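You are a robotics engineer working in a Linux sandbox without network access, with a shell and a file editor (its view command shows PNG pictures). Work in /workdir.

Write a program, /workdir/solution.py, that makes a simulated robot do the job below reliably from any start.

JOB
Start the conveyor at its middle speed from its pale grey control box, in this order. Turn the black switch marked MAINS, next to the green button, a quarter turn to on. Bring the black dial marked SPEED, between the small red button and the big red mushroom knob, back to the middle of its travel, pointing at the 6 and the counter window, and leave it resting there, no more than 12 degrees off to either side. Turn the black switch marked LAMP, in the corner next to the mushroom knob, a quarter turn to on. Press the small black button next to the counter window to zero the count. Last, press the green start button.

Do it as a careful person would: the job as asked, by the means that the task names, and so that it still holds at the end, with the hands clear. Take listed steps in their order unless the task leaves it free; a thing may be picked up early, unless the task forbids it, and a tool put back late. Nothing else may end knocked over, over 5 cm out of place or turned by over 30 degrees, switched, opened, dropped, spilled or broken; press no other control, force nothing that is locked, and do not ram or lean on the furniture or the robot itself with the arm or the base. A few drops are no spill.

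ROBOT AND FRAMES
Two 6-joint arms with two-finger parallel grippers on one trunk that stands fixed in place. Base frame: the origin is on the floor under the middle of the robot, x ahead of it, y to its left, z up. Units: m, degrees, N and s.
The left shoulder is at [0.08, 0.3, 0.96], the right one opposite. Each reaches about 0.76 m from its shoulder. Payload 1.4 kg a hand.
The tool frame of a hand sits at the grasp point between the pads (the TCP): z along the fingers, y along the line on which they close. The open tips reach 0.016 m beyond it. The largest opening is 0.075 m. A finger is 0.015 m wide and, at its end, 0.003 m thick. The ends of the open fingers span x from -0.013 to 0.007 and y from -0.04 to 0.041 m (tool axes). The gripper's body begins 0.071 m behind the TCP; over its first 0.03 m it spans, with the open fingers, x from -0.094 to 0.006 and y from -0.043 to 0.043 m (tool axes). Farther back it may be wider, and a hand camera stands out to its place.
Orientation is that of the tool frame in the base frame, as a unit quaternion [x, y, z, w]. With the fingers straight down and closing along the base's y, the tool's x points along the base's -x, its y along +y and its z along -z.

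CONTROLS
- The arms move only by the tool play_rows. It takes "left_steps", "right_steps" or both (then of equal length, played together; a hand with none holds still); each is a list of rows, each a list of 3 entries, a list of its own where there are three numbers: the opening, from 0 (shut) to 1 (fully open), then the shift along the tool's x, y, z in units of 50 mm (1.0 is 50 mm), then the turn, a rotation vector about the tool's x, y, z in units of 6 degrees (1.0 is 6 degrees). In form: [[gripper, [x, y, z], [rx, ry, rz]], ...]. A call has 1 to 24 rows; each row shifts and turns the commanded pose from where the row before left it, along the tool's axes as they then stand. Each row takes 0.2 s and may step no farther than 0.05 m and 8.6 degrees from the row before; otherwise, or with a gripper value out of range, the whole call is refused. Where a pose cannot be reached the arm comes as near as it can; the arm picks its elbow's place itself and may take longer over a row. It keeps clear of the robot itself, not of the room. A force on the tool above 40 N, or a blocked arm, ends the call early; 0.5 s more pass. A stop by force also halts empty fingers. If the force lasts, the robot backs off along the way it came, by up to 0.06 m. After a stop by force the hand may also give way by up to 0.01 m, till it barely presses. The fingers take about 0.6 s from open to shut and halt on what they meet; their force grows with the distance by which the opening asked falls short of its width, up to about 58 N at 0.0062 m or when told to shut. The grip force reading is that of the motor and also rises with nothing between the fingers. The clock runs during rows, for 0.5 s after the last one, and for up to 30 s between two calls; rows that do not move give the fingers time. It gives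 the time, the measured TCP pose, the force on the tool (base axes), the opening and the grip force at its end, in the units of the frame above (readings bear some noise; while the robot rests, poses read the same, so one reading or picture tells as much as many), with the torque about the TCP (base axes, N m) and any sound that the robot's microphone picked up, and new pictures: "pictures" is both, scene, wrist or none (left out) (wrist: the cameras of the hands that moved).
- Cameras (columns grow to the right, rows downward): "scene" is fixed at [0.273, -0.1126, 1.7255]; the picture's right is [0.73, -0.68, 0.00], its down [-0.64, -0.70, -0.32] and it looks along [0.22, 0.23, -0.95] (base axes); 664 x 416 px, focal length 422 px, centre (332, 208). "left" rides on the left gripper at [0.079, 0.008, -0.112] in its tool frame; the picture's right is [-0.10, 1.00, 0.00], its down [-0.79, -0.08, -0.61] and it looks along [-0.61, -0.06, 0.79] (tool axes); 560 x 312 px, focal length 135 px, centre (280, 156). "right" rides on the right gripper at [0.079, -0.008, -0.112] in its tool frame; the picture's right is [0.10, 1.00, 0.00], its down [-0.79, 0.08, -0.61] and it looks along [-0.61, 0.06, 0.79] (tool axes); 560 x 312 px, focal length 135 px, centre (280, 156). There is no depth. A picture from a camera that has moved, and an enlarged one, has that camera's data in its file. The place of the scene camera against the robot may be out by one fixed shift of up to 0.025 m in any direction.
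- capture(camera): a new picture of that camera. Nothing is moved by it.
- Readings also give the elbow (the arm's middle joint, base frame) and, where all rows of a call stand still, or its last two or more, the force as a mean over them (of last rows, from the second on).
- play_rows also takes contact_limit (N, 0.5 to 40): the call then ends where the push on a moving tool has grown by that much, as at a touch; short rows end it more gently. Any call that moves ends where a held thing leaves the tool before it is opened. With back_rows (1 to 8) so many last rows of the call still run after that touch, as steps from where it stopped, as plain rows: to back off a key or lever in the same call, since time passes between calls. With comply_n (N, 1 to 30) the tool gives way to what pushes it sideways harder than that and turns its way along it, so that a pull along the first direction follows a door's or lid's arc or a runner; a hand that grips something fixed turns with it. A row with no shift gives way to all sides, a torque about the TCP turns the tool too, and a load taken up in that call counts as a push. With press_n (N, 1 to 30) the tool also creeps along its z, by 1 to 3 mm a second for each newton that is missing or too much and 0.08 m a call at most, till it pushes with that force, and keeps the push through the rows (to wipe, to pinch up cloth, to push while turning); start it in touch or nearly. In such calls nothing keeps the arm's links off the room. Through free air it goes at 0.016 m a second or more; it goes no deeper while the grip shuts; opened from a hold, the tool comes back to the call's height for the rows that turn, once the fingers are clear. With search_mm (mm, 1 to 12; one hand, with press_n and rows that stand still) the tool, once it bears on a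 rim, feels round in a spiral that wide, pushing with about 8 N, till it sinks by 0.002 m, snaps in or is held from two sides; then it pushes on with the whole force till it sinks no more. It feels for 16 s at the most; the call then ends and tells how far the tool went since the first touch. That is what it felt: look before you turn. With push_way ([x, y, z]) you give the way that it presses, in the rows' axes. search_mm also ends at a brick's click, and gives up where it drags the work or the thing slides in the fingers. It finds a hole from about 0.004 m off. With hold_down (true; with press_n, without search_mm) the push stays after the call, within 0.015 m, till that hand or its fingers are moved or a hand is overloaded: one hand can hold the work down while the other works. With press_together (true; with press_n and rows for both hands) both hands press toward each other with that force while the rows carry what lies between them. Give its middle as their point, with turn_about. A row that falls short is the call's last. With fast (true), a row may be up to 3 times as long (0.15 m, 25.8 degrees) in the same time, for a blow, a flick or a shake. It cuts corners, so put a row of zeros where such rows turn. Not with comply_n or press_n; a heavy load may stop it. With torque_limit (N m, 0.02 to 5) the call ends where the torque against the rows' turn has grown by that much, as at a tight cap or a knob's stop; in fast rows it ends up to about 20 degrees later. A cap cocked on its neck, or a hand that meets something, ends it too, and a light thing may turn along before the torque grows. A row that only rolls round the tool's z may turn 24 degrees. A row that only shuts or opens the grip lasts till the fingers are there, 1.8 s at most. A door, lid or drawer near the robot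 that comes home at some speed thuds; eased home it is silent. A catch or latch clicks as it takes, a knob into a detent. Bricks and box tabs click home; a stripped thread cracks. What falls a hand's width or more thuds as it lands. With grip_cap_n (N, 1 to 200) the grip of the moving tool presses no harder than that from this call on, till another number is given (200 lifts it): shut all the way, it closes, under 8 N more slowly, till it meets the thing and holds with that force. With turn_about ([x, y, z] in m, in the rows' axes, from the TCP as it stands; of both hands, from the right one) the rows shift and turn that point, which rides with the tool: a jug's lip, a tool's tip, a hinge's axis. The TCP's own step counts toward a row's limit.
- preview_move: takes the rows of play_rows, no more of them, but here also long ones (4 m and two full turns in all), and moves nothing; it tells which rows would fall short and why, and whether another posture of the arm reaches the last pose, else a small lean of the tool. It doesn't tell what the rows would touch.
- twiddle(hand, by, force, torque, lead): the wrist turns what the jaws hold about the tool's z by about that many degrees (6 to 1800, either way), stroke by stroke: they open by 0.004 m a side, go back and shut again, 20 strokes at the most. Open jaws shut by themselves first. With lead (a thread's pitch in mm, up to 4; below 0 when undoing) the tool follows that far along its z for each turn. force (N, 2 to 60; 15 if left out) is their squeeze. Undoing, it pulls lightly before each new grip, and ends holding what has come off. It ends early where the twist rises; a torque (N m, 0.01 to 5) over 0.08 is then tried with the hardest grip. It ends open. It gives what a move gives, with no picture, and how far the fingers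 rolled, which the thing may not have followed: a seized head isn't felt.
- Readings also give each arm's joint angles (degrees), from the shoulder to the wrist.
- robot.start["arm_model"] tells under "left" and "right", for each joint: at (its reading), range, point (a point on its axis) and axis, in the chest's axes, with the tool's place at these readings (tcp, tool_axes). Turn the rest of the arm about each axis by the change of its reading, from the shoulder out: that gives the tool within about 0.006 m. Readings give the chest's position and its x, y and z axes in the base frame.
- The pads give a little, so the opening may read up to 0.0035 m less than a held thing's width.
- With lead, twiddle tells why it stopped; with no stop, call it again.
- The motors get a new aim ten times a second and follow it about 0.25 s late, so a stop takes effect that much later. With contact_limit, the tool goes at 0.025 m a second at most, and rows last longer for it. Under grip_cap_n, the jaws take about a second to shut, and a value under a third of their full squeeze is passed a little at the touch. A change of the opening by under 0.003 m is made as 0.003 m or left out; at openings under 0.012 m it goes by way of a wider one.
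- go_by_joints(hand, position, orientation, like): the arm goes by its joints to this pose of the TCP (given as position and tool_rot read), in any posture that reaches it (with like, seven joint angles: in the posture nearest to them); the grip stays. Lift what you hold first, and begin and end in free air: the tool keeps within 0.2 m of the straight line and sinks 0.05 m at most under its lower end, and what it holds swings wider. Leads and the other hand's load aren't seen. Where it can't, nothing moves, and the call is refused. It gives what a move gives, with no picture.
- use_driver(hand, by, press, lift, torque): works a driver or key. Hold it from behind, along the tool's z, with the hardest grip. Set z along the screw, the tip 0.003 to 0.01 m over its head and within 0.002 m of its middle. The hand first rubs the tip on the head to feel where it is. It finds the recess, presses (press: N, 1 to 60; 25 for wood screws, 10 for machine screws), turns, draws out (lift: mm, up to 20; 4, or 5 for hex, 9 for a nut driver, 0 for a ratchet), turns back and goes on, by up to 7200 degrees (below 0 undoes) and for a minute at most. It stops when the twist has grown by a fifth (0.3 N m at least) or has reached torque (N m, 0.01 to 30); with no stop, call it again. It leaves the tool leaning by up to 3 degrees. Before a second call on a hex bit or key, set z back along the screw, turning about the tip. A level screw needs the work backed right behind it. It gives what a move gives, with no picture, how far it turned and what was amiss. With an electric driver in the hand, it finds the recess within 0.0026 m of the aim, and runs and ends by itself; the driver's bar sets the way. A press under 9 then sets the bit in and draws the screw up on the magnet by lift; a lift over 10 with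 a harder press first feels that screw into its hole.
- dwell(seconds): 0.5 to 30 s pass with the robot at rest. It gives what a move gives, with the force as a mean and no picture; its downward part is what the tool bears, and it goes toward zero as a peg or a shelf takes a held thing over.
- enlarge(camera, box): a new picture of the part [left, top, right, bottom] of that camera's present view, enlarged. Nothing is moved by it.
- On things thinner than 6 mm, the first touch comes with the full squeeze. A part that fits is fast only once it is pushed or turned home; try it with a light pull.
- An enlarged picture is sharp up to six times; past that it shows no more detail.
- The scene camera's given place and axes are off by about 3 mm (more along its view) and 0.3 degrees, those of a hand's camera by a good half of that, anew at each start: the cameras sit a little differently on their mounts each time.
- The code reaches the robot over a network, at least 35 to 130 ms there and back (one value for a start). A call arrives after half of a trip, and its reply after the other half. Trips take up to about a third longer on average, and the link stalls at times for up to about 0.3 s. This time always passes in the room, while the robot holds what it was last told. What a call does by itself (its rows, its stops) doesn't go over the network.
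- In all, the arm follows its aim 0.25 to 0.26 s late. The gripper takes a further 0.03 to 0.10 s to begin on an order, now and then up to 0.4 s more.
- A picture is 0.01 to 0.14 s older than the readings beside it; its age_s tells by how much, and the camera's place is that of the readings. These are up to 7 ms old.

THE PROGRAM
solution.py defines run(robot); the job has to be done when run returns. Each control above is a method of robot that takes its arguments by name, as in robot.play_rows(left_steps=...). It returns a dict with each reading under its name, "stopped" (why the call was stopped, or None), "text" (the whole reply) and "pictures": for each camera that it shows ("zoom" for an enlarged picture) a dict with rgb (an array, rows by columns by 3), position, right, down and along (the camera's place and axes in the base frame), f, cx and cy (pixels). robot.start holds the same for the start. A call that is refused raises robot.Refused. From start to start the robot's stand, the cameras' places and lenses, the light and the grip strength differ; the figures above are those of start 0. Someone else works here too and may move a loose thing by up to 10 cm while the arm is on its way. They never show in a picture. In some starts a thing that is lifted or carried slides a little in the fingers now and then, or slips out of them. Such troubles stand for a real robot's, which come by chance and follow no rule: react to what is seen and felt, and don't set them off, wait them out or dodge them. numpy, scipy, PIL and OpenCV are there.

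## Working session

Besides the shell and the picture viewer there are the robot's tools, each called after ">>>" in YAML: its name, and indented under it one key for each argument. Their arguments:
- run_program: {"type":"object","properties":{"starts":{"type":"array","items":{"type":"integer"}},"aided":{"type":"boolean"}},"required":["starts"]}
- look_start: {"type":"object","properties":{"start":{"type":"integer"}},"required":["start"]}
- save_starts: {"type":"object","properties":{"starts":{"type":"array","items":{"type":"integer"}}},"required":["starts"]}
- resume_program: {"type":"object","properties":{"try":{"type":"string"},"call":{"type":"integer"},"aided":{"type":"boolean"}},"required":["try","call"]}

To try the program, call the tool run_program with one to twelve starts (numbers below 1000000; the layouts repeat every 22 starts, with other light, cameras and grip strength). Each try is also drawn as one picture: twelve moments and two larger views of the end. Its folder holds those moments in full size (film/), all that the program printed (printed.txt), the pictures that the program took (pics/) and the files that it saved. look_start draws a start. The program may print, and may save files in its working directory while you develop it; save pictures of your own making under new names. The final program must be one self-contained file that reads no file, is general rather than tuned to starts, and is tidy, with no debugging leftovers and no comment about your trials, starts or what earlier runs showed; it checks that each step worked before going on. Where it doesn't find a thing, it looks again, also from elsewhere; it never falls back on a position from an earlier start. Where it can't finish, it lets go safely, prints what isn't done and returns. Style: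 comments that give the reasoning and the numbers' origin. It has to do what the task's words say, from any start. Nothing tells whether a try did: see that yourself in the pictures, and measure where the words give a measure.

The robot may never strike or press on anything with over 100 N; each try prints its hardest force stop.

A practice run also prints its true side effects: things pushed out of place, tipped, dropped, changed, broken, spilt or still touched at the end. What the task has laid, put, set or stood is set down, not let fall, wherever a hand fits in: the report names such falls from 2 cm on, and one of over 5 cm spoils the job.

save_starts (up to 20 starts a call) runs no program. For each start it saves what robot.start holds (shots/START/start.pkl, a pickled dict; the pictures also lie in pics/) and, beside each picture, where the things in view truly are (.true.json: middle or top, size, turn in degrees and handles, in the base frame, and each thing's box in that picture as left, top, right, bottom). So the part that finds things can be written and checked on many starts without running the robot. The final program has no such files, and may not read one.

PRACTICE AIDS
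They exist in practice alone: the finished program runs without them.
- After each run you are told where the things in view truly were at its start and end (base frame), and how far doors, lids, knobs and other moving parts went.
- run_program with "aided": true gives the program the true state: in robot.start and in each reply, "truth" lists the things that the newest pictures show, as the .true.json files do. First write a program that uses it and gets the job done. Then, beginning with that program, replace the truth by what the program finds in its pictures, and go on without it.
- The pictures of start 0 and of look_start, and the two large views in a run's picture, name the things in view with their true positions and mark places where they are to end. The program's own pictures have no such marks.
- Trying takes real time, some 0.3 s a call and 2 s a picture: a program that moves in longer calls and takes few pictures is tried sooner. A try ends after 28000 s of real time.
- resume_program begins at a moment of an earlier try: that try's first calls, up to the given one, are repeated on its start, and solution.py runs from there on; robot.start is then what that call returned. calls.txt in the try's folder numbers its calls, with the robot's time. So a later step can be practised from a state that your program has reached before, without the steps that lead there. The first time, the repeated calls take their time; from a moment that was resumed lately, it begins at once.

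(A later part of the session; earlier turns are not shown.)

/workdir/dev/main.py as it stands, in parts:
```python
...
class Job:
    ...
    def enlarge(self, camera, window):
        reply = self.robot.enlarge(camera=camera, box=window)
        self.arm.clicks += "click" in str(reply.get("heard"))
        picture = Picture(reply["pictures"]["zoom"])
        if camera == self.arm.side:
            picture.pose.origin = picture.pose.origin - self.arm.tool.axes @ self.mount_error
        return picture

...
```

```bash
cd /workdir && cmp solution.py runs/017_start282016/solution.py && echo same; python3 - <<'E'
import glob
for d in sorted(glob.glob('runs/014_start*')+glob.glob('runs/017_start*')):
    L=[l.split() for l in open(d+'/calls.txt')]
    t0=0; s=''
    for n,t,_,name in L:
        dt=float(t)-t0; t0=float(t)
        s+= 'e' if name=='enlarge' else ('c' if name=='capture' else ('L' if dt>4 else ('m' if dt>1.9 else '.')))
    print(f"{d[5:]:16s}{s}")
E
echo; paste <(cut -d' ' -f1,2,4 runs/017_start282016/calls.txt) <(cut -d' ' -f1,2,4 runs/017_start926031/calls.txt) | head -125
```

```text
same
014_start1100   em.eLeemeem.e.e.e.emeL.m.eemeem.e.e.e.emeLe.m.eemeem.e.e.emeL.m.eeL.e.e.e........emm.e.e.e.......emem
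014_start188013 em.eLee..eLeemee.m.e.e.emeL.m.eemeem.e.e.e.emeLe....eemeem.e.e.emeL.m.eeL.e.e.e........emm.e.e.e.e........emem
014_start2201   em.eLeemee.m.e.e.e.e.e..mLeeL.e.e.e.e.emeL.m.eemeem.e.e.emeLe..m.eemeem.e.e.e.emeL.m.eeL.e.e.e........emm.e.e.e.e........emem
014_start299015 em.eLeemeem.e.e.emeL.m.eemeem.e.e.emeLe.m.eemeem.e.e.emeL...eeL.e.e.e.........emm.e.e.e.e.......emeL
014_start3302   em.eLeemeem.e.e.emeL.m.eemeem.e.e.emeLe...eemeem.e.e.e.emeL.m.eeL.e.e.e.........emm.e.e.e.........emeL
014_start410017 em.eLeemeem.e.e.emeL.m.eemeem.e.e.emeLe.m.eemeem.e.e.e.emeL.m.eeL.e.e.e.........emm.e.e.e.......emeL
014_start44003  em.eLeemeem.e.e.emeL.m.eemeem.e.e.e.emeLe.m.eemeem.e.e.e.emeL.m.eeL.e.e.e.e........emm.e.e.e.........emem
014_start522019 em.eLeemeem.e.e.emeL.m.eemeem.e.e.e.e.emeLe.m.eemeem.e.e.emeL.m.eeL.e.e.e........emm.e.e.e.........emem
014_start55004  em.eLeemeem.e.e.emeL.m.eemeem.e.e.emeLe..m.eemeem.e.e.emeL.m.eeL.e.e.e........emm.e.e.e.e........emem
014_start66005  em.eLeemeem.e.e.e.emeL....eemeem.e.e.emeLe.m.eemeem.e.e.emeL.m.eeL.e.e.e.e........emm.e.e.e........emeL
014_start733021 em.eLeemeem.e.e.e.e.e.emeL.m.eemeem.e.e.emeLe.m.eemeem.e.e.emeL.m.eeL.e.e.e........emm.e.e.e........emem
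014_start77011  em.eLee..eLeemeem.e.e.emeL.m.eemeem.e.e.e.emeLe...eemeem.e.e.emeL...eeL.e.e.e........emm.e.e.e.........emeL
017_start16004  em.eLeemee.m.e.e.emeL...eemeem.e.e.emeLe..m.eemeem.e.e.e.emeL.m.eeL.e.e.e.........emm.e.e.e.........emeL
017_start171014 em.eLee..eLeemeem.e.e.emeL.m.eemeem.e.e.emeLe.m.eemeem.e.e.emeL.m.eeL.e.e.e........emm.e.e.e.........emeL
017_start27006  em.eLeemeem.e.e.emeL.m.eemeem.e.e.emeLe.m.eemeem.e.e.e.emeL.m.eeL.e.e.e.........emm.e.e.e.......emeL
017_start282016 em.eLeemee.m.e.e.emeL.m.eemeem.e.e.emeLe..m.eemeem.e.e.e.emem..meem.e.e.emem.m.eeL.e.e.e.e........emm.e.e.e........emeL
017_start38008  em.eLeemeem.e.e.e.emeL.m.eemeem.e.e.emeLe.m.eemeem.e.e.e.e.e.emeLm..eem.e.e.e.......emm.e.e.e.e.........emeL
017_start393018 em.eLeemee.m.e.e.e.emeL.m.eemeem.e.e.emeLe....eemeem.e.e.e.emeL.m.eeL.e.e.e.........emm.e.e.e.......emem
017_start49010  em.eLeemeem.e.e.e.emeL.m.eemeem.e.e.emeLe...eemeem.e.e.emeL.m.eeL.e.e.e.........emm.e.e.e........emeL
017_start5002   em.eLeemeem.e.e.emeL.m.eemeem.e.e.emeLemm.eemeem.e.e.emeL.m.eeL.e.e.e........emm.e.e.e........emeL
017_start60012  em.eLeemeem.e.e.emeL...eemeem.e.e.emeLe...eemeem.e.e.emeL.m.eeL.e.e.e.e.........emm.e.e.e.........emeL
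017_start604020 em.eLeemee.m.e.e.emeL.m.eemeem.e.e.emeLe....eemeem.e.e.e.emeL.m.eeL.e.e.e........emm.e.e.e.e.........emeL
017_start815029 em.eLeemeem.e.e.emeL.m.eemeem.e.e.e.emeLe.m.eemeem.e.e.e.emeL...eeL.e.e.e.........emm.e.e.e........emeL
017_start926031 em.eLeemee.m.e.e.emeL.m.eemeem.e.e.emeLe....eemeem.e.e.e.e.e.emeL.m.eeL.e.e.e.e.........emm.e.e.e.e.........emeL

1 0.1 enlarge	1 0.1 enlarge
2 3.5 play_rows	2 3.4 play_rows
3 4.7 play_rows	3 4.6 play_rows
4 4.8 enlarge	4 4.7 enlarge
5 10.3 play_rows	5 9.4 play_rows
6 10.4 enlarge	6 9.5 enlarge
7 10.5 enlarge	7 9.7 enlarge
8 12.8 play_rows	8 12.1 play_rows
9 12.9 enlarge	9 12.2 enlarge
10 13.1 enlarge	10 12.4 enlarge
11 13.9 play_rows	11 13.3 play_rows
12 16.7 play_rows	12 16.2 play_rows
13 17.7 play_rows	13 17.2 play_rows
14 17.8 enlarge	14 17.3 enlarge
15 19.0 play_rows	15 18.7 play_rows
16 19.1 enlarge	16 18.8 enlarge
17 20.6 play_rows	17 20.4 play_rows
18 20.7 enlarge	18 20.5 enlarge
19 23.0 play_rows	19 22.6 play_rows
20 23.0 enlarge	20 22.8 enlarge
21 29.0 play_rows	21 28.3 play_rows
22 30.1 play_rows	22 29.7 play_rows
23 32.2 play_rows	23 31.8 play_rows
24 33.5 play_rows	24 32.8 play_rows
25 33.5 enlarge	25 33.0 enlarge
26 33.7 enlarge	26 33.1 enlarge
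27 36.4 play_rows	27 36.1 play_rows
28 36.5 enlarge	28 36.2 enlarge
29 36.7 enlarge	29 36.5 enlarge
30 39.6 play_rows	30 39.5 play_rows
31 40.7 play_rows	31 40.6 play_rows
32 40.8 enlarge	32 40.8 enlarge
33 42.1 play_rows	33 42.2 play_rows
34 42.1 enlarge	34 42.3 enlarge
35 43.7 play_rows	35 43.9 play_rows
36 43.8 enlarge	36 44.0 enlarge
37 46.1 play_rows	37 46.8 play_rows
38 46.1 enlarge	38 46.9 enlarge
39 52.9 play_rows	39 52.5 play_rows
40 53.0 enlarge	40 52.6 enlarge
41 54.4 play_rows	41 53.5 play_rows
42 55.8 play_rows	42 54.9 play_rows
43 57.7 play_rows	43 56.8 play_rows
44 58.4 play_rows	44 57.6 play_rows
45 58.5 enlarge	45 57.7 enlarge
46 58.7 enlarge	46 58.0 enlarge
47 61.7 play_rows	47 61.0 play_rows
48 61.7 enlarge	48 61.1 enlarge
49 61.9 enlarge	49 61.4 enlarge
50 64.6 play_rows	50 64.1 play_rows
51 65.6 play_rows	51 65.2 play_rows
52 65.7 enlarge	52 65.3 enlarge
53 67.1 play_rows	53 66.8 play_rows
54 67.2 enlarge	54 66.9 enlarge
55 68.8 play_rows	55 68.0 play_rows
56 68.8 enlarge	56 68.1 enlarge
57 69.8 play_rows	57 69.0 play_rows
58 69.9 enlarge	58 69.2 enlarge
59 72.0 play_rows	59 70.7 play_rows
60 72.0 enlarge	60 70.8 enlarge
61 75.8 play_rows	61 71.9 play_rows
62 77.2 play_rows	62 72.0 enlarge
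63 79.0 play_rows	63 74.4 play_rows
64 81.3 play_rows	64 74.5 enlarge
65 81.4 enlarge	65 79.5 play_rows
66 81.6 enlarge	66 80.9 play_rows
67 83.9 play_rows	67 83.0 play_rows
68 84.9 play_rows	68 84.0 play_rows
69 85.0 enlarge	69 84.2 enlarge
70 86.3 play_rows	70 84.4 enlarge
71 86.4 enlarge	71 88.9 play_rows
72 88.0 play_rows	72 89.9 play_rows
73 88.1 enlarge	73 90.1 enlarge
74 91.2 play_rows	74 91.5 play_rows
75 91.3 enlarge	75 91.7 enlarge
76 93.8 play_rows	76 92.7 play_rows
77 95.0 play_rows	77 92.8 enlarge
78 97.1 play_rows	78 94.0 play_rows
79 98.1 play_rows	79 94.1 enlarge
80 98.2 enlarge	80 95.1 play_rows
81 98.4 enlarge	81 95.9 play_rows
82 102.7 play_rows	82 96.8 play_rows
83 103.7 play_rows	83 97.6 play_rows
84 103.8 enlarge	84 98.4 play_rows
85 105.1 play_rows	85 99.2 play_rows
86 105.2 enlarge	86 100.1 play_rows
87 106.1 play_rows	87 100.9 play_rows
88 106.2 enlarge	88 101.7 play_rows
89 107.1 play_rows	89 101.8 enlarge
90 107.2 enlarge	90 104.5 play_rows
91 108.1 play_rows	91 106.8 play_rows
92 108.9 play_rows	92 107.8 play_rows
93 109.7 play_rows	93 107.9 enlarge
94 110.5 play_rows	94 109.1 play_rows
95 111.3 play_rows	95 109.2 enlarge
96 112.1 play_rows	96 110.2 play_rows
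97 112.9 play_rows	97 110.3 enlarge
98 113.7 play_rows	98 111.7 play_rows
99 113.8 enlarge	99 111.9 enlarge
100 116.4 play_rows	100 112.8 play_rows
101 118.6 play_rows	101 113.7 play_rows
102 119.6 play_rows	102 114.5 play_rows
103 119.7 enlarge	103 115.3 play_rows
104 121.0 play_rows	104 116.2 play_rows
105 121.1 enlarge	105 117.0 play_rows
106 122.2 play_rows	106 117.8 play_rows
107 122.2 enlarge	107 118.7 play_rows
108 123.2 play_rows	108 119.5 play_rows
109 124.2 play_rows	109 119.6 enlarge
110 125.0 play_rows	110 122.4 play_rows
111 125.9 play_rows	111 122.5 enlarge
112 126.7 play_rows	112 126.8 play_rows
113 127.5 play_rows	
114 128.2 play_rows	
115 129.0 play_rows	
116 129.1 enlarge	
117 131.7 play_rows	
118 131.7 enlarge	
119 136.0 play_rows	
```

View /workdir/runs/017_start282016/film.png

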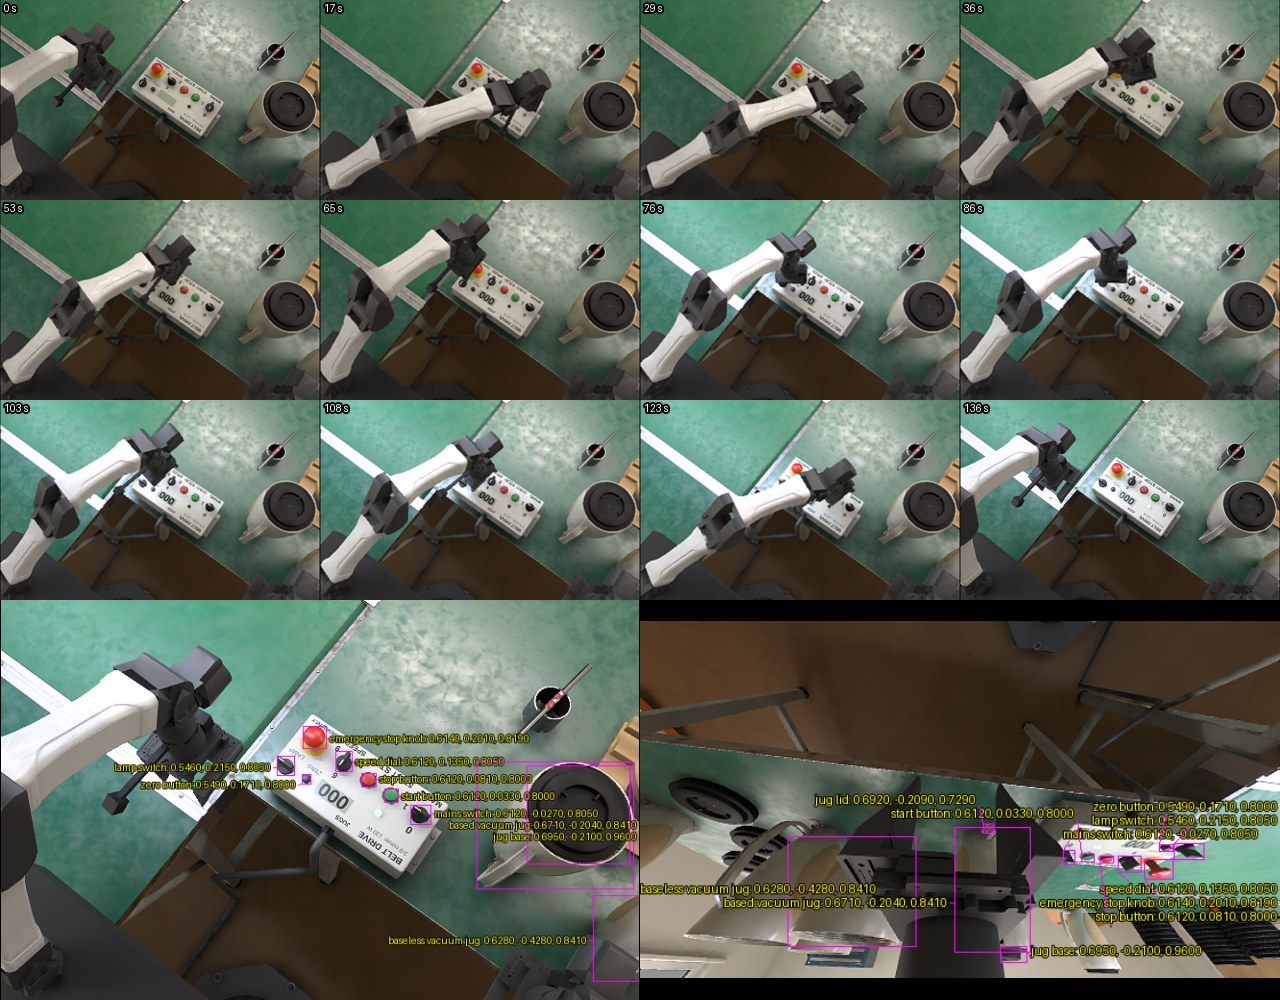

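```bash
cd /workdir && cat > solution.py <<'E'
def run(robot):
    print(robot.start["stopped"])
    print(robot.start["text"])
    robot.enlarge(camera="left", box=[200, 100, 380, 200])
E
```

```text
(no output)
```

>>> resume_program:
  try: "017_start282016"
  call: 61

```text
start 282016: the program ran to its end; ended at 76 s after 1 calls; force stops 0; side effects: lamp switch is still touched; picture: runs/018_start282016/film.png
truly, at the start (base frame, m): mains switch middle [0.612, -0.027, 0.805], turned to 0.0 degrees (shut 0.0, open 90.0); speed dial middle [0.612, 0.135, 0.805], turned to 90.0 degrees (shut -110.0, open 110.0); lamp switch middle [0.546, 0.215, 0.805], turned to 0.0 degrees (shut 0.0, open 90.0); zero button middle [0.549, 0.171, 0.8], slid to -0.0 (shut 0.0, open 0.004); start button middle [0.612, 0.033, 0.8], slid to -0.0 (shut 0.0, open 0.004); emergency stop knob middle [0.614, 0.201, 0.819], slid to 0.0 (shut 0.0, open 0.008); baseless vacuum jug middle [0.628, -0.428, 0.841], turned 150.0 degrees; based vacuum jug middle [0.671, -0.204, 0.841], turned 165.0 degrees; stop button middle [0.612, 0.081, 0.8], slid to -0.0 (shut 0.0, open 0.004); jug base middle [0.695, -0.21, 0.96], turned 165.0 degrees; jug lid middle [0.647, -0.439, 0.729], turned to 0.0 degrees (shut 0.0, open 70.0); jug lid middle [0.692, -0.209, 0.729], turned to 0.0 degrees (shut 0.0, open 70.0)
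truly, at the end (base frame, m): mains switch middle [0.612, -0.027, 0.805], turned to 90.0 degrees (shut 0.0, open 90.0); speed dial middle [0.612, 0.135, 0.805], turned to 0.4 degrees (shut -110.0, open 110.0); lamp switch middle [0.546, 0.215, 0.805], turned to 57.8 degrees (shut 0.0, open 90.0); zero button middle [0.549, 0.171, 0.8], slid to -0.0 (shut 0.0, open 0.004); start button middle [0.612, 0.033, 0.8], slid to -0.0 (shut 0.0, open 0.004); emergency stop knob middle [0.614, 0.201, 0.819], slid to 0.0 (shut 0.0, open 0.008); stop button middle [0.612, 0.081, 0.8], slid to -0.0 (shut 0.0, open 0.004); baseless vacuum jug middle [0.628, -0.428, 0.841], turned 150.0 degrees; based vacuum jug middle [0.671, -0.204, 0.841], turned 165.0 degrees; jug base middle [0.695, -0.21, 0.96], turned 165.0 degrees; jug lid middle [0.647, -0.439, 0.729], turned to 0.0 degrees (shut 0.0, open 70.0); jug lid middle [0.692, -0.209, 0.729], turned to 0.0 degrees (shut 0.0, open 70.0)
truly, parts that move: mains switch turns from 0 (shut) to 90 (open) degrees: 0 at the start, 0 to 90 on the way, 90 at the end; speed dial turns from -110 (shut) to 110 (open) degrees: 90 at the start, 0 to 90.5 on the way, 0.4 at the end; lamp switch turns from 0 (shut) to 90 (open) degrees: 0 at the start, 0 to 57.8 on the way, 57.8 at the end; zero button slides from 0 (shut) to 4 (open) mm: -0 at the start, -0 to -0 on the way, -0 at the end; start button slides from 0 (shut) to 4 (open) mm: -0 at the start, -0 to -0 on the way, -0 at the end; emergency stop knob slides from 0 (shut) to 8 (open) mm: 0 at the start, 0 to 0 on the way, 0 at the end; stop button slides from 0 (shut) to 4 (open) mm: -0 at the start, -0 to -0 on the way, -0 at the end; jug lid turns from 0 (shut) to 70 (open) degrees: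 0 at the start, 0 to 0 on the way, 0 at the end
stopped in row 14 (left hand): the held thing left the tool; the commanded pose is now the measured one
time: 75.8
left_position: [0.5465, 0.2131, 0.8215]
left_tool_rot: [0.502, 0.863, -0.011, 0.053]
left_ft_force: [-8.1, 1.7, 0.7]
left_ft_torque: [0.1, -0.25, -0.07]
left_gripper_width: 0.009
left_finger_force: 37.8
left_joint angles: [12.9, 60.4, 0.0, 49.2, 65.0, 87.0, -47.4]
left_elbow: [0.3029, 0.2441, 1.091]
right_position: [0.3947, -0.2996, 0.8855]
right_tool_rot: [-0.004, 1.0, -0.004, -0.004]
right_ft_force: [0.4, 0.4, -0.4]
right_ft_torque: [-0.01, 0.01, -0.02]
right_gripper_width: 0.075
right_finger_force: 0.1
right_joint angles: [0.3, 26.7, 0.0, 93.2, 60.6, 90.4, -0.3]
right_elbow: [0.1989, -0.299, 1.1957]
left joints allow a turn about the tool's z of: [70.0, -170.0]
chest position: [-0.0001, 0.0, 0.9601]
chest axes: [[1.0, 0.0, 0.0], [0.0, 1.0, 0.0], [0.0, 0.0, 1.0]]
heard: click
stopped in row 14 (left hand): the held thing left the tool; the commanded pose is now the measured one
```

```bash
cd /workdir && cp dev/main.py solution.py && cmp solution.py runs/017_start282016/solution.py && echo restored && ls runs/018_start282016/pics && python3 -c "
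from PIL import Image; import glob
i=Image.open(sorted(glob.glob('runs/018_start282016/pics/*zoom.png'))[-1]); i.resize((i.size[0]*2,i.size[1]*2),Image.LANCZOS).save('/tmp/lamp.png')"
```

```text
restored
074_zoom.json
074_zoom.png
```

View /tmp/lamp.png

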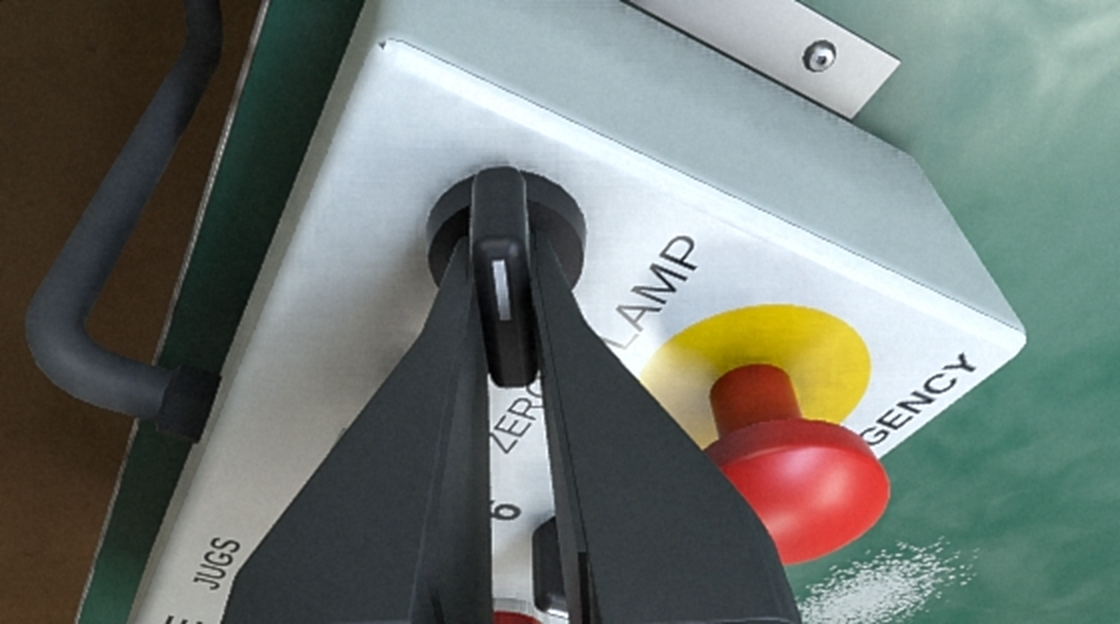

